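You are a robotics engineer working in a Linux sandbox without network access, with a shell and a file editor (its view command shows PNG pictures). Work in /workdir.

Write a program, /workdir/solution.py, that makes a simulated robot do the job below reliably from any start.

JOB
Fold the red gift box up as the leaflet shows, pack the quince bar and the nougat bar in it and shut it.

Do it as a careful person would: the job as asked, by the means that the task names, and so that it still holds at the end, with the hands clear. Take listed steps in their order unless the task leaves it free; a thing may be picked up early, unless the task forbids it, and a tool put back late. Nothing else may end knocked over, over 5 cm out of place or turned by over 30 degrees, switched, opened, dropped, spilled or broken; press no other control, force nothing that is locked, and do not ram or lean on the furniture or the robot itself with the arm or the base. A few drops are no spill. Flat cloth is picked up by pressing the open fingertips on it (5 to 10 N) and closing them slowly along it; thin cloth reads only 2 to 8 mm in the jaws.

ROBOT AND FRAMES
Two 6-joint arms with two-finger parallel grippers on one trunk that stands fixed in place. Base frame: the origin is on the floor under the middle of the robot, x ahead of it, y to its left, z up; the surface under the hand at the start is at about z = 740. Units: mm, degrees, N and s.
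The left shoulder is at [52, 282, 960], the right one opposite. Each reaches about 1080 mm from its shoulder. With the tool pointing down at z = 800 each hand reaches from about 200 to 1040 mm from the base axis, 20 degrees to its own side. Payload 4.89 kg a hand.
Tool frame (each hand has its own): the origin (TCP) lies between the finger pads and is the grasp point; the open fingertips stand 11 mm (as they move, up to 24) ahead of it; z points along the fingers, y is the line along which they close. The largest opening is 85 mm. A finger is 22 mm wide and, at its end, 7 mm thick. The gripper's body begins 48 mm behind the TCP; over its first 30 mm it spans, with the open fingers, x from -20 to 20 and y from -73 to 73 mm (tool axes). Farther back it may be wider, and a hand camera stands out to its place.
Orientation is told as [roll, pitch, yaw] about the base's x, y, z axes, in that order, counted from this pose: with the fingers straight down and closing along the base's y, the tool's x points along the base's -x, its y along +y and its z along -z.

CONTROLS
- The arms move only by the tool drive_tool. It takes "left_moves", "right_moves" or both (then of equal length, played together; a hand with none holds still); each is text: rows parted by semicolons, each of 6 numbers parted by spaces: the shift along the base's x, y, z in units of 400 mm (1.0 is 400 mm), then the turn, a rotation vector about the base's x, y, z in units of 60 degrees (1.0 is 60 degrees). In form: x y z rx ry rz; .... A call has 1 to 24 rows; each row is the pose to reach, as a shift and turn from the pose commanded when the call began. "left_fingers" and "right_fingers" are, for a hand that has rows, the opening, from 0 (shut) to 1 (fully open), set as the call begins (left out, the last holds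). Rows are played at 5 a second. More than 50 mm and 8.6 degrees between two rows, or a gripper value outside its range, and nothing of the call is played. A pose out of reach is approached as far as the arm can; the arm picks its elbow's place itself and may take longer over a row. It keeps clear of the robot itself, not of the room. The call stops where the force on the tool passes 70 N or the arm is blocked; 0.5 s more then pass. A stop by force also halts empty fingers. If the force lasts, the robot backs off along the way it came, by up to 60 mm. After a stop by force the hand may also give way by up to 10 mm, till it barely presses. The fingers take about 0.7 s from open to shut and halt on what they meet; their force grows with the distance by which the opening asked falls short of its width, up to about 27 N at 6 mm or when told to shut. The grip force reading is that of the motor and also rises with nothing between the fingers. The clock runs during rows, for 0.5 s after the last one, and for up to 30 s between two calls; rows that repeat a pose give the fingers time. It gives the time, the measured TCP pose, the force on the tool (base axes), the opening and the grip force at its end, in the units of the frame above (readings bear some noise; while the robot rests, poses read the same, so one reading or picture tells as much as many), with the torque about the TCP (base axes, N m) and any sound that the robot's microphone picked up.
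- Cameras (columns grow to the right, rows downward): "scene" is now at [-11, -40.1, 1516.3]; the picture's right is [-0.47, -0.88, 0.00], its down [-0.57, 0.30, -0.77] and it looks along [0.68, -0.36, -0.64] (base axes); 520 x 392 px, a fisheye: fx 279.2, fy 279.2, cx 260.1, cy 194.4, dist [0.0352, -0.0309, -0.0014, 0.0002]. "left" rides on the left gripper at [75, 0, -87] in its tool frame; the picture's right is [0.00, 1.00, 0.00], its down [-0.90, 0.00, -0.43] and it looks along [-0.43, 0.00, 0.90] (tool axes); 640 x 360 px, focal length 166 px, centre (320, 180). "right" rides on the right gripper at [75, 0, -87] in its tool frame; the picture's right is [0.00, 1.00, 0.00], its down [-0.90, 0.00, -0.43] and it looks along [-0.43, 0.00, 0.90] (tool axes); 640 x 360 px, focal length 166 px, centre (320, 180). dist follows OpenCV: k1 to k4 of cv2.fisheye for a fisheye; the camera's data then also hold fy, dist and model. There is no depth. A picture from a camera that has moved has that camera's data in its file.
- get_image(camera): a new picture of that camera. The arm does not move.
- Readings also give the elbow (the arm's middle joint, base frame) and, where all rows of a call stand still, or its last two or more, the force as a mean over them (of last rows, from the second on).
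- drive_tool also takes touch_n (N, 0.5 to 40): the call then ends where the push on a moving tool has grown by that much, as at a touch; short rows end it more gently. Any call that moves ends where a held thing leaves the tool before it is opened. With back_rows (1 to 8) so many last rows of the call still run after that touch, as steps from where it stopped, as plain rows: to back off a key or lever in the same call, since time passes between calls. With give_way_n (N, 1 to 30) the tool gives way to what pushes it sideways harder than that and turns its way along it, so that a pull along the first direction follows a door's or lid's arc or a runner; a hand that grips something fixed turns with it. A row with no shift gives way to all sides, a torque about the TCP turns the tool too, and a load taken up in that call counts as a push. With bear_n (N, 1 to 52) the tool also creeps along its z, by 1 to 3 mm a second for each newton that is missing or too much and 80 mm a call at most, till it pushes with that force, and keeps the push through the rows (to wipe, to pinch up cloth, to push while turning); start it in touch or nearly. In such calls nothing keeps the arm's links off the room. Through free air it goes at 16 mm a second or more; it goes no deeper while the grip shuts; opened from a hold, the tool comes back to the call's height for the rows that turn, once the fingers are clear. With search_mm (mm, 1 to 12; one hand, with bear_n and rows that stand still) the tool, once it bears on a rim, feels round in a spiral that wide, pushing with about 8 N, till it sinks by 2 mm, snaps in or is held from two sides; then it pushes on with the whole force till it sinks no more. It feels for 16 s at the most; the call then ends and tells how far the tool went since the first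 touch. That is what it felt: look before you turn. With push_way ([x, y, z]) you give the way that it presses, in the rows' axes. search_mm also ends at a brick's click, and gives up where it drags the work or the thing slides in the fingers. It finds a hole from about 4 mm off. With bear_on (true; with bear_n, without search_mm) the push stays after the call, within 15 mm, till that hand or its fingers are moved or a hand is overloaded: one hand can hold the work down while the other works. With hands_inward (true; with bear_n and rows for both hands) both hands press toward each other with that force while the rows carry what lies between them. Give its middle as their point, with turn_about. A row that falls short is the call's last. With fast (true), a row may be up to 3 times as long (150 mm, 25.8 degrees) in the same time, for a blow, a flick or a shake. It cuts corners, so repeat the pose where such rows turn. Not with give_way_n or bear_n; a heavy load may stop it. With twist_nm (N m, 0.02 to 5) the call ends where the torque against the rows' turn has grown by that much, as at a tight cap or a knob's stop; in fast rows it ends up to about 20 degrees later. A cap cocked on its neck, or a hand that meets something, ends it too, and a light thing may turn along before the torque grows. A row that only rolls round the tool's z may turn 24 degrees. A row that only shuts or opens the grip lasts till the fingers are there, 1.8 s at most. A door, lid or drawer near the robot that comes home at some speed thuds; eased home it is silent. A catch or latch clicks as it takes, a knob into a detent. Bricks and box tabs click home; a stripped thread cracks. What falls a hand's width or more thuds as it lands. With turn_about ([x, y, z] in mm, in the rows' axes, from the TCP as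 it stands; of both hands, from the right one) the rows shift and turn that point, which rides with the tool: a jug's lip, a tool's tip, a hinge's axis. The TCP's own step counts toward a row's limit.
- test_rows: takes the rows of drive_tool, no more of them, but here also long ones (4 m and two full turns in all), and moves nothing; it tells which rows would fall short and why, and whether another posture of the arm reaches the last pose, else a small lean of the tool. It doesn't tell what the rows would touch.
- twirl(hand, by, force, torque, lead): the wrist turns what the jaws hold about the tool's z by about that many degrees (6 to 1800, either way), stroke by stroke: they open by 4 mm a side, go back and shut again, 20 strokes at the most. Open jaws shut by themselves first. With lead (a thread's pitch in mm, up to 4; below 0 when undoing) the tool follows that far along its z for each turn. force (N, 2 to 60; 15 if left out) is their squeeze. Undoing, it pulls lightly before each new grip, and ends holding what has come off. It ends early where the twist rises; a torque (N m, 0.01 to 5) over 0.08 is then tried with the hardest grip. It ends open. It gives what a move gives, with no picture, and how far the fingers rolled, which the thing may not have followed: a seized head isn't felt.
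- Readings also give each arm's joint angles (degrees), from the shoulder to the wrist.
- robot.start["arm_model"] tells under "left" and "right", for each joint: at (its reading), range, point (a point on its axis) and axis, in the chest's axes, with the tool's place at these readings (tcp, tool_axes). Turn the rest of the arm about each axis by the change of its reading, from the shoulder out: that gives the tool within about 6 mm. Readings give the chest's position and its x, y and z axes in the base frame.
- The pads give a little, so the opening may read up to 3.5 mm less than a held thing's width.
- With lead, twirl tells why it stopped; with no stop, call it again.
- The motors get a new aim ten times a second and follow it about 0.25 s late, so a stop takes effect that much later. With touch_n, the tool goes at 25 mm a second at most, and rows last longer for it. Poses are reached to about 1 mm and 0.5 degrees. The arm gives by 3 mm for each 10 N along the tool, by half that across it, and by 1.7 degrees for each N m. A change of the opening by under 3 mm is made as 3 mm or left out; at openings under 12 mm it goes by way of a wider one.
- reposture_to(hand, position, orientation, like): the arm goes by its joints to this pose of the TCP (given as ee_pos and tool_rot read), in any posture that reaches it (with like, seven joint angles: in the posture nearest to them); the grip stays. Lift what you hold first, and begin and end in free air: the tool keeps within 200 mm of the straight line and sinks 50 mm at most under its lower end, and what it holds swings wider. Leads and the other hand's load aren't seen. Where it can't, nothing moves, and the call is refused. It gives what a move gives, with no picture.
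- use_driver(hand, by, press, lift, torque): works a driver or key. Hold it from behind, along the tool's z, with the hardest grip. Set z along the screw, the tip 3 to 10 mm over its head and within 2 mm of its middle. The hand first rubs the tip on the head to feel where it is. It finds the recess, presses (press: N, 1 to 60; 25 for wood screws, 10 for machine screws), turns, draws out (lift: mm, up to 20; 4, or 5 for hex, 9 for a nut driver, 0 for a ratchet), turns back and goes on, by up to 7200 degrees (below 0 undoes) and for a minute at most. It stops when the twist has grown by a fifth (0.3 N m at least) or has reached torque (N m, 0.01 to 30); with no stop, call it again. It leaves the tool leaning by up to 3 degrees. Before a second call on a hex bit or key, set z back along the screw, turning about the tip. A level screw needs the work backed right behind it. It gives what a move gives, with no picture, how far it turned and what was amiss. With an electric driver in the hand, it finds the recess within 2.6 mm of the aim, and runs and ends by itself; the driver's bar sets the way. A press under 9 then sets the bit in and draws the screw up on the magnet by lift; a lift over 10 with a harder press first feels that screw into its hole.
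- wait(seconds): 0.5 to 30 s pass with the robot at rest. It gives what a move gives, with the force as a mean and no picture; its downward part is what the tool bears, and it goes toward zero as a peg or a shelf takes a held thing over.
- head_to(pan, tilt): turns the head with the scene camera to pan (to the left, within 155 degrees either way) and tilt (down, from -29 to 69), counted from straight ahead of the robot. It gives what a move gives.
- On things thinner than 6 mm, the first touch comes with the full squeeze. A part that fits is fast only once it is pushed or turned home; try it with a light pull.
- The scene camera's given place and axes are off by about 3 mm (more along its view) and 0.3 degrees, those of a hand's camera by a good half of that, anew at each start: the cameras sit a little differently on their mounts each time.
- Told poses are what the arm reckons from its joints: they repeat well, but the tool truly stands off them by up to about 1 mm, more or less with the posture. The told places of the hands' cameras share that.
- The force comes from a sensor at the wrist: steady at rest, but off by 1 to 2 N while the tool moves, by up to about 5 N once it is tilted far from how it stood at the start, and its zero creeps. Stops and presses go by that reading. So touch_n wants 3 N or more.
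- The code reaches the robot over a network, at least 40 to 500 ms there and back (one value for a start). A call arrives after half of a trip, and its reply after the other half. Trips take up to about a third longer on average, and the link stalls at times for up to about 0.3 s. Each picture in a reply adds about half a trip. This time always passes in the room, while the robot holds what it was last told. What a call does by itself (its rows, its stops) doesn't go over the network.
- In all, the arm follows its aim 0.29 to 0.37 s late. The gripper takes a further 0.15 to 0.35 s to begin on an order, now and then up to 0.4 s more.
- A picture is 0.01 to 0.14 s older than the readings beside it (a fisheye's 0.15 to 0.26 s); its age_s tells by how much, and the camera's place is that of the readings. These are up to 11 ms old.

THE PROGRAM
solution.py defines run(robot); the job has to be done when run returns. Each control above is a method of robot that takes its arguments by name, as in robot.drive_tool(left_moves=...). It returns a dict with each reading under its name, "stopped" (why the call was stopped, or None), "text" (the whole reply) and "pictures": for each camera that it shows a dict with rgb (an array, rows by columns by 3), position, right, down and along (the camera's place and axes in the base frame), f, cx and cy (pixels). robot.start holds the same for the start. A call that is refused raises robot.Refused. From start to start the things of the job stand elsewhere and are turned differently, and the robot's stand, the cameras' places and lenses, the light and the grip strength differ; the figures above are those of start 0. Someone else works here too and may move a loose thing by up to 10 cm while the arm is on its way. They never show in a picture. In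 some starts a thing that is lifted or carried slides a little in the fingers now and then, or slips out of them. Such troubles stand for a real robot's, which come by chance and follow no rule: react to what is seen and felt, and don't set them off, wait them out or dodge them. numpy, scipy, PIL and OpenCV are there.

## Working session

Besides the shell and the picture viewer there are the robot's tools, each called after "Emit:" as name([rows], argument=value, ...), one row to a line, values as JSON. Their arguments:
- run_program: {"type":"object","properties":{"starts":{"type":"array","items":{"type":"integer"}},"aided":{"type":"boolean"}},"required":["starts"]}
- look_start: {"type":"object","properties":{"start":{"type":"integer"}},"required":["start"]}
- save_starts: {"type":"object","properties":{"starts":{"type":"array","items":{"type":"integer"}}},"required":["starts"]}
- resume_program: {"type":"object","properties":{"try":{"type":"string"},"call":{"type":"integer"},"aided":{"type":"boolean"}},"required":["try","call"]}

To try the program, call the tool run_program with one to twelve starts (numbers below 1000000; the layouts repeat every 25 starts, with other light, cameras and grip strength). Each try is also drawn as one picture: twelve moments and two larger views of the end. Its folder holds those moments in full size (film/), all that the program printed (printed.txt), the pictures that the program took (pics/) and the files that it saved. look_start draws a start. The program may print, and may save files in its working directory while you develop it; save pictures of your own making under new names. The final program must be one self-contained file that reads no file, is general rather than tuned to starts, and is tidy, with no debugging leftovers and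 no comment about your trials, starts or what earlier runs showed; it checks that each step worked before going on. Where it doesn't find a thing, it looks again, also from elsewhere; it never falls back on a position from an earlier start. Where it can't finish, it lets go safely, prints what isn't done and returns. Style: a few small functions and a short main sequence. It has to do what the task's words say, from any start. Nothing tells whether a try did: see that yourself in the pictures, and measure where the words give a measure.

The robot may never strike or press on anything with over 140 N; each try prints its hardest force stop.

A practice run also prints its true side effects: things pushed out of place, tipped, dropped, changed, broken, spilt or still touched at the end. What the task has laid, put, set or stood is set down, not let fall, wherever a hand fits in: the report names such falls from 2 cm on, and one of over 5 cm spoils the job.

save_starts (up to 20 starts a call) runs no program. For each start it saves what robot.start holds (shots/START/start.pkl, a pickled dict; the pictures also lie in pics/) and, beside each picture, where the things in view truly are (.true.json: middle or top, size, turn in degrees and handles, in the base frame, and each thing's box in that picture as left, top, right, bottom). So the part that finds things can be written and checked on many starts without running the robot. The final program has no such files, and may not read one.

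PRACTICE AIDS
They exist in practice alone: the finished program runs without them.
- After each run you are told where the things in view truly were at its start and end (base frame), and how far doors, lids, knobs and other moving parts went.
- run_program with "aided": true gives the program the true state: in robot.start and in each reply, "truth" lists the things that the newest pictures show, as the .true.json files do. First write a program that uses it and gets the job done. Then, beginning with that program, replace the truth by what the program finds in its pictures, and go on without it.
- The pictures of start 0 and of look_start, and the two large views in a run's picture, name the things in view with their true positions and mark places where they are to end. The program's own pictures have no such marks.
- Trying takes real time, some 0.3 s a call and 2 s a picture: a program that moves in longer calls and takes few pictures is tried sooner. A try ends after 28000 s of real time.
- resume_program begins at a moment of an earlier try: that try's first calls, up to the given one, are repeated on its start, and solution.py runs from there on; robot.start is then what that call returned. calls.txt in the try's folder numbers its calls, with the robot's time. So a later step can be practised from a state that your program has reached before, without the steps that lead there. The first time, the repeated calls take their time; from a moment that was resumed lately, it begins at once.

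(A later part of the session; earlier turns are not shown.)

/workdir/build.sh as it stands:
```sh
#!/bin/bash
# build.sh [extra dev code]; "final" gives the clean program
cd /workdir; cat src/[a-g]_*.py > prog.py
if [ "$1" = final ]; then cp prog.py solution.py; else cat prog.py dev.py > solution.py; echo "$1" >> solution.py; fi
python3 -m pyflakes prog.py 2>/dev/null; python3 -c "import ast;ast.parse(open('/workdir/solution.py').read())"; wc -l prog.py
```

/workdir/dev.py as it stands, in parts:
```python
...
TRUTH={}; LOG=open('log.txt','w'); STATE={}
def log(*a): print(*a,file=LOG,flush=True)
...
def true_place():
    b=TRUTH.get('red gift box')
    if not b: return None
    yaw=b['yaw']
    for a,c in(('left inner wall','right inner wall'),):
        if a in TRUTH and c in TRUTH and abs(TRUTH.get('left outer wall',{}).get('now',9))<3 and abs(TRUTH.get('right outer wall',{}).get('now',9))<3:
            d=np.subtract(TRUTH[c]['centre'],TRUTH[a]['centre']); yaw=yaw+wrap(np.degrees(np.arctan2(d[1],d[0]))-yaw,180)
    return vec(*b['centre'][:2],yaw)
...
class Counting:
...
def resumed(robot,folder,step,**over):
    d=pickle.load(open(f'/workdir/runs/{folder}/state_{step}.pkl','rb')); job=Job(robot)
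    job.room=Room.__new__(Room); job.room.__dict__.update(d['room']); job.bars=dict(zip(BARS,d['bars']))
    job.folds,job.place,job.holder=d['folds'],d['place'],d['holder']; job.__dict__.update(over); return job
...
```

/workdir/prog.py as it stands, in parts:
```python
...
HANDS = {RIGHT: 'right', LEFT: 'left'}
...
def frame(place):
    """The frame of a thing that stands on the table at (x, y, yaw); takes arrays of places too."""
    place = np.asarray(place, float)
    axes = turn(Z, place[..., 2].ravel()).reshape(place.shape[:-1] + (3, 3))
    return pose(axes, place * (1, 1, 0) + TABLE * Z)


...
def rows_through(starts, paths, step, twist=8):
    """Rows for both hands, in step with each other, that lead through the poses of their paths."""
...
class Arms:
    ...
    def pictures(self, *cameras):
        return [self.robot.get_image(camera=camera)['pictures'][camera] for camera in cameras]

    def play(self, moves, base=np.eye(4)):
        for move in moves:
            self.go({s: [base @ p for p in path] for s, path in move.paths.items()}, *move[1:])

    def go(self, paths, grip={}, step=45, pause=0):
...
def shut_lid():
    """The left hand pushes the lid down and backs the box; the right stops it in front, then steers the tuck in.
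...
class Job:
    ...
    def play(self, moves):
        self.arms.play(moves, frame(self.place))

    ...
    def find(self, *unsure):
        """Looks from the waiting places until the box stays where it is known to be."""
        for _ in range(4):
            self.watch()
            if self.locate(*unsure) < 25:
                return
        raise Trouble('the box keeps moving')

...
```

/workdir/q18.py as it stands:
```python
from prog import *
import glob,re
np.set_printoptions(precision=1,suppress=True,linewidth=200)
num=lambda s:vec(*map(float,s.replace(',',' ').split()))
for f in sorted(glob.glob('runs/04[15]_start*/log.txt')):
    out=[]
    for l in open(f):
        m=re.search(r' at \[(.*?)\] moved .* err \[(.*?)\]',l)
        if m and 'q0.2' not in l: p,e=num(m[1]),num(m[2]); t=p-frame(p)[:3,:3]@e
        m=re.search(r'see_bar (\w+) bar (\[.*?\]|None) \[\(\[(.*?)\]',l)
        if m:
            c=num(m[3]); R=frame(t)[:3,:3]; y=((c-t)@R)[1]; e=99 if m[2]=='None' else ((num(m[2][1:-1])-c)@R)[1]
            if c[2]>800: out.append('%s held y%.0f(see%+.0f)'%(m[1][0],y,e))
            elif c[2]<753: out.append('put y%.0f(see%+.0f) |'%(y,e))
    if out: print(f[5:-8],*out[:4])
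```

Emit:
resume_program(try="runs/045_start80", call=324, aided=true)

```text
start 80: the program crashed; ended at 664 s after 33 calls; force stops 1, the hardest at 70 N; side effects: gift box lid is still touched; gift box flap is still touched; picture: runs/046_start80/film.png
truly, at the start (base frame, mm): red gift box middle [775.0, 216.0, 741.0], turned -46.0 degrees; quince bar middle [749.0, -221.0, 757.0], turned -17.0 degrees; red gift box inside top [778.0, 219.0, 742.0], turned -46.0 degrees; nougat bar middle [778.0, -142.0, 756.0], turned -24.0 degrees; red gift box left inner wall middle [647.0, 349.0, 741.0], turned to 0.0 degrees (shut 90.0, open 0.0); red gift box left wall top middle [669.0, 326.0, 741.0], turned to 0.0 degrees (shut 90.0, open 0.0); red gift box left outer wall middle [691.0, 303.0, 741.0], turned to -0.0 degrees (shut 90.0, open 0.0); red gift box left front ear middle [636.0, 239.0, 741.0], turned to -0.0 degrees (shut 90.0, open 0.0); red gift box left back ear middle [757.0, 356.0, 741.0], turned to 0.0 degrees (shut 90.0, open 0.0); red gift box front wall middle [714.0, 157.0, 741.0], turned to 0.0 degrees (shut 90.0, open 0.0); red gift box left lid wing middle [826.0, 412.0, 741.0], turned to 0.0 degrees (shut 90.0, open 0.0); red gift box back wall middle [837.0, 276.0, 741.0], turned to -0.0 degrees (shut 90.0, open 0.0); red gift box lid middle [898.0, 335.0, 741.0], turned to 0.0 degrees (shut 90.0, open 0.0); sweets board middle [763.0, -181.0, 744.0], turned -20.0 degrees; red gift box right front ear middle [793.0, 76.0, 741.0], turned to -0.0 degrees (shut 90.0, open 0.0); red gift box right outer wall middle [859.0, 129.0, 741.0], turned to -0.0 degrees (shut 90.0, open 0.0)
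truly, at the end (base frame, mm): red gift box lid middle [705.0, 205.0, 829.0], turned to 58.0 degrees (shut 90.0, open 0.0); red gift box tuck flap middle [660.0, 192.0, 830.0], turned to 122.2 degrees (shut 90.0, open 0.0); red gift box back wall middle [751.0, 219.0, 771.0], turned to 91.3 degrees (shut 90.0, open 0.0); red gift box front wall middle [644.0, 187.0, 771.0], turned to 90.7 degrees (shut 90.0, open 0.0); red gift box left lid wing middle [669.0, 281.0, 810.0], turned to 88.1 degrees (shut 90.0, open 0.0); red gift box left wall top middle [672.0, 288.0, 801.0], turned to 89.8 degrees (shut 90.0, open 0.0); red gift box right lid wing middle [716.0, 123.0, 810.0], turned to 91.5 degrees (shut 90.0, open 0.0); red gift box left inner wall middle [673.0, 286.0, 772.0], turned to 90.1 degrees (shut 90.0, open 0.0); red gift box right wall top middle [723.0, 118.0, 801.0], turned to 90.2 degrees (shut 90.0, open 0.0); red gift box left outer wall middle [672.0, 290.0, 771.0], turned to 89.6 degrees (shut 90.0, open 0.0); red gift box right inner wall middle [722.0, 120.0, 772.0], turned to 89.8 degrees (shut 90.0, open 0.0); red gift box right outer wall middle [723.0, 116.0, 771.0], turned to 89.6 degrees (shut 90.0, open 0.0); sweets board middle [763.0, -181.0, 744.0], turned -20.0 degrees
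truly, parts that move: red gift box left inner wall turns from 90 (shut) to 0 (open) degrees: 0 at the start, 0 to 103.2 on the way, 90.1 at the end; red gift box left wall top turns from 90 (shut) to 0 (open) degrees: 0 at the start, 0 to 102.5 on the way, 89.8 at the end; red gift box left outer wall turns from 90 (shut) to 0 (open) degrees: -0 at the start, -0 to 90.4 on the way, 89.6 at the end; red gift box left front ear turns from 90 (shut) to 0 (open) degrees: -0 at the start, -6.4 to 165 on the way, 89.5 at the end; red gift box left back ear turns from 90 (shut) to 0 (open) degrees: 0 at the start, -8.2 to 162 on the way, 89.5 at the end; red gift box front wall turns from 90 (shut) to 0 (open) degrees: 0 at the start, -10.9 to 143.8 on the way, 90.7 at the end; red gift box left lid wing turns from 90 (shut) to 0 (open) degrees: 0 at the start, 0 to 172 on the way, 88.1 at the end; red gift box back wall turns from 90 (shut) to 0 (open) degrees: -0 at the start, -1.6 to 146.4 on the way, 91.3 at the end
Traceback (most recent call last):
  File "solution.py", line 1415, in run
    job.play([m]); job.arms.pictures('left','right','scene'); t=true_place()
    ~~~~~~~~^^^^^
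  File "solution.py", line 1401, in play
    if getattr(moves,'__name__','')!='raise_back' or not TRUTH: return _play(self,moves)
                                                                       ~~~~~^^^^^^^^^^^^
  File "solution.py", line 929, in play
    self.arms.play(moves, frame(self.place))
    ~~~~~~~~~~~~~~^^^^^^^^^^^^^^^^^^^^^^^^^^
  File "solution.py", line 262, in play
    self.go({s: [base @ p for p in path] for s, path in move.paths.items()}, *move[1:])
    ~~~~~~~^^^^^^^^^^^^^^^^^^^^^^^^^^^^^^^^^^^^^^^^^^^^^^^^^^^^^^^^^^^^^^^^^^^^^^^^^^^^
  File "solution.py", line 269, in go
    done = self.send({s: rows[s][:20] for s in HANDS}, grip)
  File "solution.py", line 1377, in send2
    try: return _send2(self,rows,grip)
                ~~~~~~^^^^^^^^^^^^^^^^
  File "solution.py", line 1342, in send
    try: return _send(self,rows,grip)
                ~~~~~^^^^^^^^^^^^^^^^
  File "solution.py", line 296, in send
    raise Trouble(stopped or 'a pose was out of reach')
<run_path>.Trouble: stopped in row 5 (left hand): the force on the tool passed its limit at 70 N (the readings are from after the stop); the commanded pose is now the measured one
```

```bash
cd /workdir && cat runs/046_start80/log.txt | sed -E 's/array//g; s/ +/ /g' | cut -c1-200
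```

```text
 . t640 L [-2. -1. -0.] 84.9 R [0. 1. 0.] 84.9 fw=90 lfe=90 liw=90 llw=86 low=90 lwt=90 rfe=90 riw=90 rlw=92 row=90 tf=59
 t640 at [699. 211. -74.] moved 5 q0.39 err [-1.2 1.8 -0.7] bw=89 fw=90 lfe=90 liw=90 llw=86 low=90 lwt=90 rfe=90 riw=90 rlw=92 row=90 rwt=90 tf=59
 . t646 L [-1. 0. 0.] 84.9 R [0. 1. 0.] 50.1 bw=89 rwt=90
 F [ 1.2 -1.8 0.7] bw=89 fw=90 liw=90 llw=86 low=90 lwt=90 rlw=92 row=90 rwt=90 tf=59 [([-27.2, -2.8, 11. ]), ([30.2, -6.1, 10. ])]
 . t649 L [-0. 0. 0.] 84.9 R [0. 1. 1.] 50.1 
 F [ 1.2 -1.8 0.7] [([-27.2, -2.8, 11. ]), ([30.2, -6.1, 10. ])]
 . t651 L [-0. 0. 0.] 84.9 R [1. 1. 1.] 50.1 
 F [ 1.2 -1.8 0.7] [([-27.2, -2.8, 11. ]), ([30.2, -6.1, 10. ])]
 . t653 L [ 1. -1. 2.] 85.2 R [-0. 1. 1.] 50.1 bw=91 llw=87 l=37 tf=58
 F [ 0.4 -4.7 -0.3] bw=91 llw=87 l=37 rlw=92 tf=58 [([-26.8, -5. , 11. ]), ([30.6, -8.3, 10. ])]
 . t656 L [ 1. -1. 1.] 85.2 R [-0. 0. 1.] 50.1 fw=91 llw=88 l=50 rlw=92
 F [ 1.4 -4.9 -0.3] fw=91 llw=88 l=50 []
 . t659 L [ 0. -0. 2.] 85.2 R [0. 1. 1.] 50.1 
 F [ 1.4 -4.9 -0.3] riw=90 rwt=90 [([-27.1, -6. , 11. ]), ([30.6, -8.3, 10. ])]
 . t662 L [ 2. -0. 1.] 85.2 R [-2. 0. 4.] 50.1 l=54 riw=90 rwt=90 tf=116
 F None l=54 tf=116 [([-27.3, 0.3, 11. ])]
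 >> 664.0 stopped in row 5 (left hand): the force on the tool passed its limit at 70 N (the readings are from after the stop); the commanded pose is now the measured one
 . t664 L [ 1. -2. 2.] 85.2 R [-1. 1. 1.] 50.1 l=58 tf=122
```

```bash
cd /workdir && cat > e8.py <<'EOF'
VERBOSE=True
def snap(job):
    job.arms.pictures('left','right','scene'); t=true_place()
    log('   F',None if t is None else ((t-job.place)@frame(job.place)[:3,:3]),{k:TRUTH[k]['now'] for k in('lid','tuck flap','left lid wing','right lid wing') if k in TRUTH})
def run(robot):
    job=resumed(Counting(robot),'045_start80',14); job.find(); M=list(shut_lid())
    job.play(M[:7]); snap(job); B=frame(job.place)
    rows=rows_through(job.arms.aim,{s:[B@p for p in M[7].paths[s]] for s in HANDS},4)
    for i in range(len(rows[1])):
        try: job.arms.go({s:[rows[s][i]] for s in HANDS})
        except Trouble: pass
        snap(job)
    for m in M[8:]:
        try: job.play([m])
        except Trouble: pass
        snap(job)
EOF
./build.sh "$(cat e8.py)"; sed -i 's/num(m\[2\])-c/num(m[2][1:-1])-c/' q18.py; python3 q18.py
```

```text
1290 prog.py
041_start51 q held y1(see-2) put y2(see-1) | n held y2(see+99) put y3(see-2) |
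041_start53 q held y5(see-11) put y16(see+1) | n held y4(see+2) put y5(see+0) |
041_start55 q held y1(see-2) put y1(see-1) | n held y2(see-5) put y2(see-2) |
041_start58 q held y1(see+2) put y0(see+3) | n held y2(see+2) put y3(see+2) |
041_start64 q held y0(see+1) put y0(see+3) | n held y1(see+1)
041_start68 q held y-2(see+1) put y-2(see+4) | n held y-0(see+2) put y-0(see+4) |
041_start69 q held y3(see+2) put y3(see+4) | n held y2(see+2) put y2(see+4) |
045_start80 q held y-1(see+5) put y-1(see+6) | n held y-1(see+7) put y-4(see+4) |
045_start86 q held y2(see-5) put y8(see-0) | n held y3(see-3) put y3(see+99) |
045_start89 q held y2(see+1) put y2(see+2) | n held y2(see-1) put y2(see+3) |
045_start91 q held y3(see+1) put y3(see+2) | n held y2(see+1) put y2(see+1) |
045_start92 q held y0(see+1) put y1(see+2) | n held y0(see+1) put y0(see+2) |
045_start93 q held y1(see+2) put y2(see+4) | n held y3(see+3) put y3(see+5) |
045_start99 q held y2(see-0) put y1(see+2) | n held y3(see-1) put y2(see+1) |
```

Emit:
resume_program(try="runs/045_start80", call=324, aided=true)

```text
start 80: the program ran to its end; ended at 686 s after 52 calls; force stops 1, the hardest at 70 N; side effects: none; picture: runs/047_start80/film.png
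truly, at the start (base frame, mm): red gift box middle [775.0, 216.0, 741.0], turned -46.0 degrees; quince bar middle [749.0, -221.0, 757.0], turned -17.0 degrees; red gift box inside top [778.0, 219.0, 742.0], turned -46.0 degrees; nougat bar middle [778.0, -142.0, 756.0], turned -24.0 degrees; red gift box left inner wall middle [647.0, 349.0, 741.0], turned to 0.0 degrees (shut 90.0, open 0.0); red gift box left wall top middle [669.0, 326.0, 741.0], turned to 0.0 degrees (shut 90.0, open 0.0); red gift box left outer wall middle [691.0, 303.0, 741.0], turned to -0.0 degrees (shut 90.0, open 0.0); red gift box left front ear middle [636.0, 239.0, 741.0], turned to -0.0 degrees (shut 90.0, open 0.0); red gift box left back ear middle [757.0, 356.0, 741.0], turned to 0.0 degrees (shut 90.0, open 0.0); red gift box front wall middle [714.0, 157.0, 741.0], turned to 0.0 degrees (shut 90.0, open 0.0); red gift box left lid wing middle [826.0, 412.0, 741.0], turned to 0.0 degrees (shut 90.0, open 0.0); red gift box back wall middle [837.0, 276.0, 741.0], turned to -0.0 degrees (shut 90.0, open 0.0); red gift box lid middle [898.0, 335.0, 741.0], turned to 0.0 degrees (shut 90.0, open 0.0); sweets board middle [763.0, -181.0, 744.0], turned -20.0 degrees; red gift box right front ear middle [793.0, 76.0, 741.0], turned to -0.0 degrees (shut 90.0, open 0.0); red gift box right outer wall middle [859.0, 129.0, 741.0], turned to -0.0 degrees (shut 90.0, open 0.0)
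truly, at the end (base frame, mm): red gift box middle [689.0, 198.0, 741.0], turned -73.0 degrees; nougat bar middle [711.0, 146.0, 760.0], turned 21.0 degrees; red gift box right wall top middle [715.0, 113.0, 801.0], turned to 90.1 degrees (shut 90.0, open 0.0); red gift box left wall top middle [664.0, 283.0, 801.0], turned to 89.8 degrees (shut 90.0, open 0.0); red gift box right lid wing middle [711.0, 119.0, 786.0], turned to 91.3 degrees (shut 90.0, open 0.0); red gift box left lid wing middle [664.0, 277.0, 786.0], turned to 89.0 degrees (shut 90.0, open 0.0); red gift box tuck flap middle [639.0, 183.0, 788.0], turned to 95.3 degrees (shut 90.0, open 0.0); red gift box lid middle [691.0, 199.0, 808.0], turned to 83.2 degrees (shut 90.0, open 0.0); red gift box right outer wall middle [716.0, 111.0, 771.0], turned to 89.6 degrees (shut 90.0, open 0.0); red gift box left outer wall middle [663.0, 285.0, 771.0], turned to 89.6 degrees (shut 90.0, open 0.0); red gift box front wall middle [636.0, 182.0, 771.0], turned to 89.8 degrees (shut 90.0, open 0.0); sweets board middle [763.0, -181.0, 744.0], turned -20.0 degrees
truly, parts that move: red gift box left inner wall turns from 90 (shut) to 0 (open) degrees: 0 at the start, 0 to 90.1 on the way, 90 at the end; red gift box left wall top turns from 90 (shut) to 0 (open) degrees: 0 at the start, 0 to 89.9 on the way, 89.8 at the end; red gift box left outer wall turns from 90 (shut) to 0 (open) degrees: -0 at the start, -0 to 89.6 on the way, 89.6 at the end; red gift box left front ear turns from 90 (shut) to 0 (open) degrees: -0 at the start, -0 to -0 on the way, -0 at the end; red gift box left back ear turns from 90 (shut) to 0 (open) degrees: 0 at the start, 0 to 89.5 on the way, 89.5 at the end; red gift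 box front wall turns from 90 (shut) to 0 (open) degrees: 0 at the start, 0 to 91.1 on the way, 89.8 at the end; red gift box left lid wing turns from 90 (shut) to 0 (open) degrees: 0 at the start, 0 to 89 on the way, 89 at the end; red gift box back wall turns from 90 (shut) to 0 (open) degrees: -0 at the start, -0 to 91.3 on the way, 89.5 at the end
```

```bash
cd /workdir && cat runs/047_start80/log.txt | sed -E "s/array//g; s/ +/ /g; s/'//g; s/lid wing/w/g" | cut -c1-150 | tail -n +8
```

```text
 . t658 L [ 0. -1. 2.] 85.2 R [0. 1. 1.] 50.1 
 . t660 L [ 1. -1. 0.] 85.2 R [-3. 1. 3.] 50.1 l=54 tf=115
 F None {lid: 53.5, tuck flap: 115.4, left w: 88.0, right w: 91.7}
 >> 661.5 stopped in row 1 (right hand): the force on the tool passed its limit at 70 N (the readings are from after the stop); the commanded pose is 
 . t662 L [ 0. -1. 2.] 84.9 R [-1. 0. 2.] 50.1 llw=89 l=49 rlw=91 tf=134
 F [ 8.9 -11.3 -0.3] {lid: 48.5, tuck flap: 133.6, left w: 89.0, right w: 91.3}
 . t663 L [1. 1. 3.] 85.2 R [-1. -0. 0.] 50.1 l=53 tf=139
 F [ 8.9 -11.3 -0.3] {lid: 53.2, tuck flap: 138.8, left w: 89.0, right w: 91.3}
 . t664 L [ 2. -2. 4.] 85.5 R [-0. 0. -0.] 50.1 l=56 tf=140
 F [ 9.6 -12.5 -0.3] {lid: 56.4, tuck flap: 139.8, left w: 89.0, right w: 91.3}
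 . t665 L [2. 0. 4.] 85.5 R [-1. 1. -1.] 50.1 l=60 tf=141
 F [ 9.6 -12.5 -0.3] {lid: 60.0, tuck flap: 141.1, left w: 89.0, right w: 91.3}
 . t667 L [ 2. -0. 5.] 85.5 R [-1. 0. -2.] 50.1 l=64 tf=144
 F [ 9.6 -12.5 -0.3] {lid: 63.9, tuck flap: 144.0, left w: 89.0, right w: 91.3}
 . t668 L [-0. -1. 1.] 85.2 R [1. 1. 1.] 50.1 fw=90 l=66 tf=105
 F [ 9.6 -12.5 0.7] {lid: 66.0, tuck flap: 105.1, left w: 89.0, right w: 91.3}
 . t674 L [-4. 1. 22.] 85.5 R [1. 1. 1.] 50.1 bw=84 l=89 tf=89
 . t678 L [-4. 0. 22.] 85.5 R [1. 1. 1.] 50.1 
 . t680 L [-4. 0. 22.] 85.5 R [1. 1. 1.] 50.1 
 F [ 9.3 -13.5 0.7] {lid: 88.8, tuck flap: 89.2, left w: 89.0}
 . t683 L [-0. -0. -0.] 84.9 R [1. 1. 1.] 50.1 bw=90 lbe=90 l=83 tf=95
 F [ 9.3 -13.5 0.7] {lid: 83.2, tuck flap: 95.3, left w: 89.0}
 . t686 L [-2. -0. -0.] 84.9 R [ 0. 1. -0.] 50.1 
 F [ 9.3 -13.5 0.7] {lid: 83.2, tuck flap: 95.3, left w: 89.0, right w: 91.3}
```

```bash
cd /workdir && wc -l src/*.py && cat src/a_base.py src/b_arms.py
```

```text
  165 src/a_base.py
  133 src/b_arms.py
  102 src/c_vision.py
   84 src/d_room.py
  334 src/e_moves.py
   93 src/f_plan.py
  379 src/g_steps.py
 1290 total
"""Fold the flat gift box, pack the two bars in it and shut it.

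Poses are 4x4 matrices. The box frame lies on the table under the middle of the box's base, with x along
the box and y towards the lid. Flaps that lie flat cannot be picked up, so the blank is first slid to the
table's edge, where the fingers get under it. Every crease is bent well past square because it springs back.
"""
from collections import namedtuple
from contextlib import suppress
from functools import partial, reduce
from itertools import product

import cv2
import numpy as np
from scipy import ndimage
from scipy.sparse.csgraph import dijkstra
from scipy.spatial.transform import Rotation

RIGHT, LEFT = 1, -1
HANDS = {RIGHT: 'right', LEFT: 'left'}
X, Y, Z = np.eye(3)
TABLE = 740.0
CARD = 1.8


class Trouble(Exception):
    """A step could not be done."""


def check(condition, trouble):
    if not condition:
        raise Trouble(trouble)


# ---------------------------------------------------------------- geometry

def vec(*values):
    return np.array(values, float)


def sin(degrees):
    return np.sin(np.radians(degrees))


def cos(degrees):
    return np.cos(np.radians(degrees))


def unit(v):
    return v / np.linalg.norm(v, axis=-1, keepdims=True)


def wrap(degrees, period=360):
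    return (degrees + period / 2) % period - period / 2


def turn(axis, degrees):
    return Rotation.from_rotvec(np.multiply.outer(np.radians(degrees), axis)).as_matrix()


def pose(axes, origin):
    matrix = np.zeros(np.shape(axes)[:-2] + (4, 4))
    matrix[..., :3, :3], matrix[..., :3, 3], matrix[..., 3, 3] = axes, origin, 1
    return matrix


def hinge(point, axis, degrees):
    axes = turn(axis, degrees)
    return pose(axes, point - axes @ point)


def frame(place):
    """The frame of a thing that stands on the table at (x, y, yaw); takes arrays of places too."""
    place = np.asarray(place, float)
    axes = turn(Z, place[..., 2].ravel()).reshape(place.shape[:-1] + (3, 3))
    return pose(axes, place * (1, 1, 0) + TABLE * Z)


def apply(matrix, points):
    return points @ matrix[..., :3, :3].swapaxes(-1, -2) + matrix[..., None, :3, 3]


def shifted(matrix, shift):
    return pose(np.eye(3), shift) @ matrix


def grid(*ranges):
    return np.stack(np.meshgrid(*ranges, indexing='ij'), -1).reshape(-1, len(ranges))


def both_ways(span, step):
    count = int(span / step + .5)
    return step * np.arange(-count, count + 1)


# ---------------------------------------------------------------- the blank

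def mirrored(corners, x=1, y=1):
    return np.array(corners, float) * (x, y)


def rectangle(x0, x1, y0, y1):
    return np.array([(x0, y0), (x1, y0), (x1, y1), (x0, y1)], float)


def blank_panels():
    """name: (parent, a point of the crease, its axis, corners in the flat blank)"""
    ear = [(88.3, 58.5), (139, 59.5), (140, 98.5), (116, 112.3), (88.3, 114)]
    wing = [(82.5, 119), (95, 121.5), (116, 139), (134.5, 165), (134.5, 202.5), (82.5, 220.5)]
    tuck = [(78.5, 225.5), (78.5, 257), (72, 273), (57, 279.5)]
    inner = [(155.5, -53.5), (215.5, -50.5), (215.5, 50.5), (155.5, 53.5)]
    panels = {'base': (None, None, None, rectangle(-90.5, 90.5, -56, 56)),
              'front': ('base', -56 * Y, -X, rectangle(-88.3, 88.3, -116, -56)),
              'back': ('base', 56 * Y, X, rectangle(-88.3, 88.3, 56, 116)),
              'lid': ('back', 116 * Y, X, rectangle(-82.5, 82.5, 116, 225.5)),
              'tuck': ('lid', 225.5 * Y, X, np.vstack([tuck, mirrored(tuck[::-1], -1)]))}
    for s in HANDS:
        panels['front ear', s] = ('front', s * 88.3 * X, -s * Y, mirrored(ear, s, -1))
        panels['back ear', s] = ('back', s * 88.3 * X, -s * Y, mirrored(ear, s))
        panels['wing', s] = ('lid', s * 82.5 * X, -s * Y, mirrored(wing, s))
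        panels['outer', s] = ('base', s * 90.5 * X, -s * Y, mirrored(rectangle(90.5, 153, -56, 56), s))
        panels['inner', s] = (('outer', s), s * 153 * X, -s * Y, mirrored(inner, s))
    return panels


PANELS = blank_panels()


def border(corners, height, spacing):
    """Points along a level polygon's edges, and their outward normals."""
    following = np.roll(corners, -1, axis=0)
    sense = np.sign(np.sum(corners[:, 0] * following[:, 1] - corners[:, 1] * following[:, 0]))
    points, normals = [], []
    for a, b in zip(corners, following):
        count = max(1, round(np.linalg.norm(b - a) / spacing))
        points += [(*(a + (b - a) * (i + .5) / count), height) for i in range(count)]
        normals += [sense * np.cross(unit(vec(*(b - a), 0)), Z)] * count
    return np.array(points), np.array(normals)


def folding(name, folds):
    """Takes a panel from the flat blank to where it stands with the creases at these angles."""
    parent, point, axis, _ = PANELS[name]
    if parent is None:
        return np.eye(4)
    return folding(parent, folds) @ hinge(point + Z * CARD / 2, axis, folds.get(name, 0))


def moving_with(creases):
    """The panels that hang on these creases."""
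    panels = list(creases)
    for name, (parent, *_) in PANELS.items():
        if parent in panels:
            panels.append(name)
    return panels


BORDERS = {name: border(panel[3], CARD / 2, 8) for name, panel in PANELS.items()}


def box_outline(folds, without=()):
    """Points along the panels' edges and their normals, with the creases at these angles."""
    matrices = {name: folding(name, folds) for name in PANELS if name not in without}
    return (np.vstack([apply(matrix, BORDERS[name][0]) for name, matrix in matrices.items()]),
            np.vstack([BORDERS[name][1] @ matrix[:3, :3].T for name, matrix in matrices.items()]))


# ---------------------------------------------------------------- the arms

SHOULDER = vec(60, -420, 960)
JOINT_RANGES = np.array([(-170, 170), (-95, 112), (2, 164), (-66, 273), (12, 168), (-175, 175)])
HAND_BALLS = np.array([(0, 0, 10), (0, 45, -60), (0, -45, -60), (75, 0, -100), (0, 0, -105), (0, 0, -175)])
BALL_RADII = vec(14, 22, 22, 25, 44, 42, 44, 44, 44, 42, 42, 42, 50, 100, 60, 60)
BALL_MARGINS = 9 * (np.arange(len(BALL_RADII)) > 4)

# Poses to pass for each hand, finger openings, mm per row, and seconds to stay at the end.
Move = namedtuple('Move', 'paths grip step pause', defaults=({}, 45, 0))


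def dot(a, b):
    return np.sum(a * b, -1)


def posture(side, tool):
    """Joint angles for tool poses, the reach to spare in mm, and the middles of balls that cover the arm."""
    flip = vec(1, side, 1)
    ahead, across = tool[..., :3, 2] * flip, tool[..., :3, 0] * flip
    wrist = tool[..., :3, 3] * flip - 242 * ahead - SHOULDER
    radius = np.maximum(np.hypot(wrist[..., 0], wrist[..., 1]), 134)
    q1 = np.arctan2(wrist[..., 1], wrist[..., 0]) - np.arcsin(134 / radius)
    out = np.cos(q1)[..., None] * X + np.sin(q1)[..., None] * Y
    normal = np.cross(Z, out)
    link = unit(np.cross(ahead, normal))
    bend = wrist - 100 * link
    end = bend - 134 * normal
    length = np.linalg.norm(end, axis=-1)
    q3 = np.arccos(np.clip((length ** 2 - 425 ** 2 - 392 ** 2) / (2 * 425 * 392), -1, 1))
    q2 = np.arctan2(dot(end, out), end[..., 2]) - np.arctan2(392 * np.sin(q3), 425 + 392 * np.cos(q3))
    q4 = q2 + q3 + np.pi / 2 - np.arctan2(dot(link, out), link[..., 2])
    q6 = np.arctan2(-dot(across, np.cross(ahead, link)), -dot(across, link))
    elbow = 425 * (np.sin(q2)[..., None] * out + np.cos(q2)[..., None] * Z)
    upper_arm = [share * elbow + 138 * normal for share in (.92, .6, .35)]
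    forearm = [end + share * (elbow - end) for share in (0, .15, .3, .5, 1)]
    balls = np.stack([wrist, bend, *forearm, *upper_arm], -2)
    joints = np.degrees(np.stack([q1, q2, q3, q4, np.arccos(dot(ahead, normal)), q6], -1))
    spare = np.minimum(812 - length, np.hypot(end[..., 0], end[..., 1]) - 145)
    return joints, spare, np.concatenate([apply(tool, HAND_BALLS), (balls + SHOULDER) * flip], -2)


def between(side, start, end, shares):
    """Poses on the straight way; the hand rolls the way round that its last joint allows."""
    swing = Rotation.from_matrix(end[:3, :3] @ start[:3, :3].T).as_rotvec(degrees=True)

    def straight(t):
        return pose(turn(swing, t) @ start[:3, :3], start[:3, 3] + np.outer(t, end[:3, 3] - start[:3, 3]))

    roll = posture(side, straight(np.linspace(0, 1, 13)))[0][:, 5]
    unwind = side * (roll[-1] - np.unwrap(roll, period=360)[-1])
    return straight(shares) @ pose(turn(Z, unwind * shares), 0)


def rows_through(starts, paths, step, twist=8):
    """Rows for both hands, in step with each other, that lead through the poses of their paths."""
    count = max(map(len, paths.values()), default=1)
    stops = {s: [starts[s], *paths.get(s, [])] for s in HANDS}
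    stops = {s: stops[s] + stops[s][-1:] * (count + 1 - len(stops[s])) for s in HANDS}
    rows = {s: [] for s in HANDS}
    for i in range(count):
        needed = 1
        for s in HANDS:
            way = between(s, *stops[s][i:i + 2], np.linspace(0, 1, 9))
            swing = Rotation.from_matrix(way[1:, :3, :3] @ way[:-1, :3, :3].swapaxes(1, 2)).magnitude().max()
            needed = max(needed, np.linalg.norm(way[-1, :3, 3] - way[0, :3, 3]) / step, 8 * np.degrees(swing) / twist)
        for s in HANDS:
            rows[s] += list(between(s, *stops[s][i:i + 2], np.linspace(0, 1, int(needed + .999) + 1)[1:]))
    return rows


class Arms:
    """Drives both hands to absolute poses."""

    def __init__(self, robot):
        self.robot, self.reading, self.clicks = robot, robot.start, 0
        self.told = self.aim = self.let_go = None
        self.take_bearings()

    def take_bearings(self):
        """Counts further moves from where the hands are."""
        self.told = self.aim = self.let_go = {s: self.measured(s) for s in HANDS}

    def measured(self, side):
        axes = Rotation.from_euler('xyz', self.reading[HANDS[side] + '_tool_rot'], degrees=True).as_matrix()
        return pose(axes * (-1, 1, -1), self.reading[HANDS[side] + '_ee_pos'])

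    def width(self, side):
        return self.reading[HANDS[side] + '_gripper_width']

    def pictures(self, *cameras):
        return [self.robot.get_image(camera=camera)['pictures'][camera] for camera in cameras]

    def play(self, moves, base=np.eye(4)):
        for move in moves:
            self.go({s: [base @ p for p in path] for s, path in move.paths.items()}, *move[1:])

    def go(self, paths, grip={}, step=45, pause=0):
        rows = rows_through(self.aim, paths, step)
        rows = {s: rows[s] + rows[s][-1:] * round(pause * 5) for s in HANDS}
        for _ in range(len(rows[LEFT]) // 20 + 6):
            rows = rows_through(self.told, rows, 49, 8.5)
            done = self.send({s: rows[s][:20] for s in HANDS}, grip)
            rows, grip = {s: rows[s][done:] for s in HANDS}, {}
            if not rows[LEFT]:
                return
        raise Trouble('the hands kept stopping')

    def send(self, rows, grip):
        """Plays one call's rows and returns how many of them are done."""
        order = {HANDS[s] + '_fingers': width / 85 for s, width in grip.items()}
        for s, hand in HANDS.items():
            poses, told = np.array(rows[s]), self.told[s]
            turns = Rotation.from_matrix(poses[:, :3, :3] @ told[:3, :3].T).as_rotvec(degrees=True)
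            table = np.hstack([(poses[:, :3, 3] - told[:3, 3]) / 400, turns / 60])
            order[hand + '_moves'] = ';'.join(' '.join(f'{v:.5f}' for v in row) for row in table)
        self.reading = self.robot.drive_tool(**order)
        text, stopped = self.reading['text'], self.reading['stopped']
        if 'would meet' in text and not stopped:
            stopped = 'an arm was in its own way'
        self.clicks += text.count('click')
        self.aim = {s: rows[s][-1] for s in HANDS}
        self.told = {s: self.measured(s) if stopped or f'{hand} hand out of reach' in text else self.aim[s]
                     for s, hand in HANDS.items()}
        if stopped and 'left the tool' in text:
            self.let_go = self.told
            return int(text.split('in row ')[1].split()[0]) - 1
        if stopped or any(np.linalg.norm((self.told[s] - self.aim[s])[:3, 3]) > 20 for s in HANDS):
            self.aim = dict(self.told)
            raise Trouble(stopped or 'a pose was out of reach')
        return len(rows[LEFT])
```

```bash
cd /workdir && cat src/c_vision.py src/d_room.py
```

```text
# ---------------------------------------------------------------- seeing

def sample(picture, image, points):
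    """The image's values where these points show in the picture; NaN where they do not."""
    axes = np.array([picture['right'], picture['down'], picture['along']])
    x, y, z = np.moveaxis((points - picture['position']) @ axes.T, -1, 0)
    if picture.get('model') == 'fisheye':
        radius = np.hypot(x, y) + 1e-9
        angle = np.minimum(np.arctan2(radius, z), 1.4)
        scale = angle * np.polyval([*picture['dist'][::-1], 1], angle ** 2) / radius
    else:
        scale = 1 / np.maximum(z, 1e-3)
    row = picture['cy'] + picture.get('fy', picture['f']) * y * scale - .5
    column = picture['cx'] + picture['f'] * x * scale - .5
    return ndimage.map_coordinates(image, [row, column], order=1, cval=np.nan)


def tinted(pictures, tint):
    """Each picture with how much of a tint its pixels have; the black grippers are left unknown."""
    views = []
    for picture in pictures:
        rgb = cv2.GaussianBlur(picture['rgb'].astype(np.float32), (0, 0), .8)
        light = rgb.max(axis=2)
        image = tint(*np.moveaxis(rgb, 2, 0) / (light + 10))
        image[(light < .22 * np.percentile(light, 85)) & (np.ptp(rgb, axis=2) < .4 * (light + 10))] = np.nan
        views.append((picture, image))
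    return views


def red(r, g, b):
    return np.clip((r - g - np.maximum(g - b, 0)) / .4, 0, 1)


def yellow(r, g, b):
    return np.clip((np.minimum(r, g * 1.2) - b - .15) / .45, 0, 1)


def green(r, g, b):
    return np.clip((g - r) / .35, 0, 1)


def greenish(r, g, b):
    return g / (r + .02)


def pale(r, g, b):
    return np.clip((b - .3) / .4, 0, 1)


def contrast(views, outline, frames, depth):
    """For each frame, by how much the tint falls across the outline, as a mean over its points."""
    points, normals = outline
    reach = normals * depth * np.resize([1, .35, .7], len(points))[:, None]
    inside, outside = apply(frames, points - reach), apply(frames, points + reach)
    return sum(np.nan_to_num(sample(*view, inside) - sample(*view, outside)).mean(-1) for view in views)


def fit(views, outline, guess, span, swing, step, leads=1):
    """The place (x, y, yaw) round the guess where the outline fits best, and its contrast there."""
    per_mm = 45 / np.linalg.norm(outline[0][:, :2], axis=1).max()
    places = guess + grid(both_ways(span, step), both_ways(span, step), both_ways(swing, step * per_mm))
    some = tuple(part[::4 if step > 6 else 1] for part in outline)
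    scores = np.concatenate([contrast(views, some, frame(chunk), max(4, 1.3 * step))
                             for chunk in np.array_split(places, len(places) // 2000 + 1)])
    if step < .6:
        return places[scores.argmax()], scores.max()
    fits = []
    for _ in range(leads):
        lead = places[scores.argmax()]
        fits.append(fit(views, outline, lead, 1.3 * step, 1.3 * step * per_mm, step / 3))
        scores[np.linalg.norm((places - lead) / (1, 1, per_mm), axis=1) < 3 * step] = -1
    return max(fits, key=lambda found: found[1])


Bar = namedtuple('Bar', 'name length width height tint slot')
BARS = Bar('quince bar', 95, 40, 18, yellow, -27), Bar('nougat bar', 90, 36, 17, green, 30)
BOARD = 8


def bar_outline(bar, floor):
    """The bar's upper and lower edges, and those of its white label."""
    corners = rectangle(-.5, .5, -.5, .5) * (bar.length, bar.width)
    label = border(corners * (.6, .8), floor + bar.height, 3)
    parts = border(corners, floor + bar.height, 6), border(corners, floor, 6), (label[0], -label[1])
    return tuple(map(np.vstack, zip(*parts)))


EDGE = np.outer(both_ways(330, 10), X), np.tile(-Y, (67, 1))


def find_edge(picture, box):
    """The table's edge between the robot and the box, as a place with y pointing onto the table."""
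    yaws, distances = grid(np.arange(-160, -20, 1.), np.arange(-30, 400, 5.)).T
    places = np.stack([box[0] + distances * sin(yaws), box[1] - distances * cos(yaws), yaws], -1)
    return refind_edge(picture, box, places[contrast(tinted([picture], pale), EDGE, frame(places), 10).argmax()])


def refind_edge(picture, box, edge):
    """The same close to a known edge."""
    along = frame(edge)[:3, 0]
    return fit(tinted([picture], pale), EDGE, edge + along * ((box - edge) @ along), 12, 1.5, 3)

# ---------------------------------------------------------------- the room

class Room:
    """The table top and what else stands on it, from one picture, as maps of distances."""
    CELL, CORNER, SHAPE = 10, vec(100, -800), (130, 160)
    LOW, TALL = 28, 280

    def __init__(self, picture, box, edge, bars):
        cells = self.CORNER + self.CELL * grid(*map(np.arange, self.SHAPE)).reshape(*self.SHAPE, 2)
        points = np.dstack([cells, np.full(self.SHAPE, TABLE)])
        hue, card = (sample(*tinted([picture], tint)[0], points) for tint in (greenish, red))
        beyond = apply(np.linalg.inv(frame(edge)), points)[..., 1] > 0
        round_blank = self.hull((apply(frame(box), box_outline({})[0])[:, :2] - self.CORNER) / self.CELL)
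        blank = ndimage.binary_dilation(ndimage.binary_dilation(round_blank) & (card > .4))
        near = ndimage.binary_dilation(round_blank, iterations=8) & ~round_blank & beyond
        bare = (np.abs(hue / np.nanmedian(hue[near]) - 1.04) < .1) & beyond
        patches = ndimage.label(ndimage.binary_opening(bare, iterations=2))[0]
        top = self.hull(np.argwhere(np.isin(patches, patches[near & (patches > 0)]) | blank & beyond))
        things = ndimage.binary_erosion(top, iterations=2) & ~bare & ~blank
        things = ndimage.binary_opening(things, np.ones((3, 3)))
        board = np.linalg.norm(cells - np.mean(bars, 0)[:2], axis=-1) < 150
        self.maps = {'low': self.distances(self.hull(np.argwhere(things & board))), 'tall': self.distances(things & ~board),
                     'rim': self.distances(beyond & ~top)}
        self.edge = edge

    def hull(self, cells):
        corners = cv2.convexHull(np.round(cells[:, ::-1]).astype(np.int32))
        return cv2.fillConvexPoly(np.zeros(self.SHAPE, np.uint8), corners, 1) > 0

    def distances(self, mask):
        mask[0, 0] = True
        return self.CELL * np.where(mask, .5 - ndimage.distance_transform_edt(mask),
                                    ndimage.distance_transform_edt(~mask) - .5)

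    def distance(self, name, points):
        cells = np.moveaxis((points[..., :2] - self.CORNER) / self.CELL, -1, 0)
        return ndimage.map_coordinates(self.maps[name], cells, order=1, mode='nearest')

    def inland(self, points):
        """How far points lie inside the table's edges."""
        edge = frame(self.edge)
        return np.minimum((points - edge[:3, 3]) @ edge[:3, 1], self.distance('rim', points))

    def gap(self, points):
        """How far points are from the other things on the table."""
        height = points[..., 2] - TABLE
        return np.minimum(np.maximum(self.distance('low', points), height - self.LOW),
                          np.maximum(self.distance('tall', points), height - self.TALL))

    def leeway(self, tools, box=None):
        """The least room in mm that the hands have at these poses: in reach, joints and clearance.

        Where a box's frame is given, the arms also have to clear its upright lid.
        """
        rooms, balls = [], []
        for side, poses in tools.items():
            joints, spare, middles = posture(side, poses)
            travel = np.ptp(JOINT_RANGES, axis=1) / 2 - np.abs(wrap(joints - JOINT_RANGES.mean(1)))
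            over_table = np.maximum(middles[..., 2] - TABLE, -self.inland(middles))
            rooms += [spare, 3 * travel.min(-1), (self.gap(middles) - BALL_RADII).min(-1),
                      (over_table - BALL_RADII)[..., 4:].min(-1)]
            if box is not None:
                off_lid = np.maximum(np.abs(apply(np.linalg.inv(box), middles) - 56 * Y) - (110, 10, 224), 0)
                rooms.append((np.linalg.norm(off_lid, axis=-1) - BALL_RADII)[..., 6:].min(-1))
            balls.append(middles.astype(np.float32))
        if len(balls) == 2:
            apart = np.linalg.norm(balls[0][..., :, None, :] - balls[1][..., None, :, :], axis=-1)
            radii = BALL_RADII + BALL_MARGINS
            rooms.append((apart - radii - radii[:, None]).min((-1, -2)))
        return np.min(rooms, 0)

    def leeway_for(self, moves, places):
        """For each place of the box, the least room that the hands have in these moves."""
        stops = [{s: watch(s) for s in HANDS}]
        for move in moves:
            for i in range(max(map(len, move.paths.values()), default=0)):
                stop = {**stops[-1], **{s: path[min(i, len(path) - 1)] for s, path in move.paths.items()}}
                if any(np.abs(stop[s] - stops[-1][s]).max() > 80 for s in HANDS):
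                    halfway = {s: (stop[s] + stops[-1][s]) / 2 for s in HANDS}
                    stops.append({s: pose(pointing(m[:3, 2], stop[s][:3, 0]), m[:3, 3]) for s, m in halfway.items()})
                stops.append(stop)
        tools = {s: np.array([stop[s] for stop in stops]) for s in HANDS}
        return np.array([self.leeway({s: box @ tools[s] for s in HANDS}, box).min() for box in frame(places)])
```

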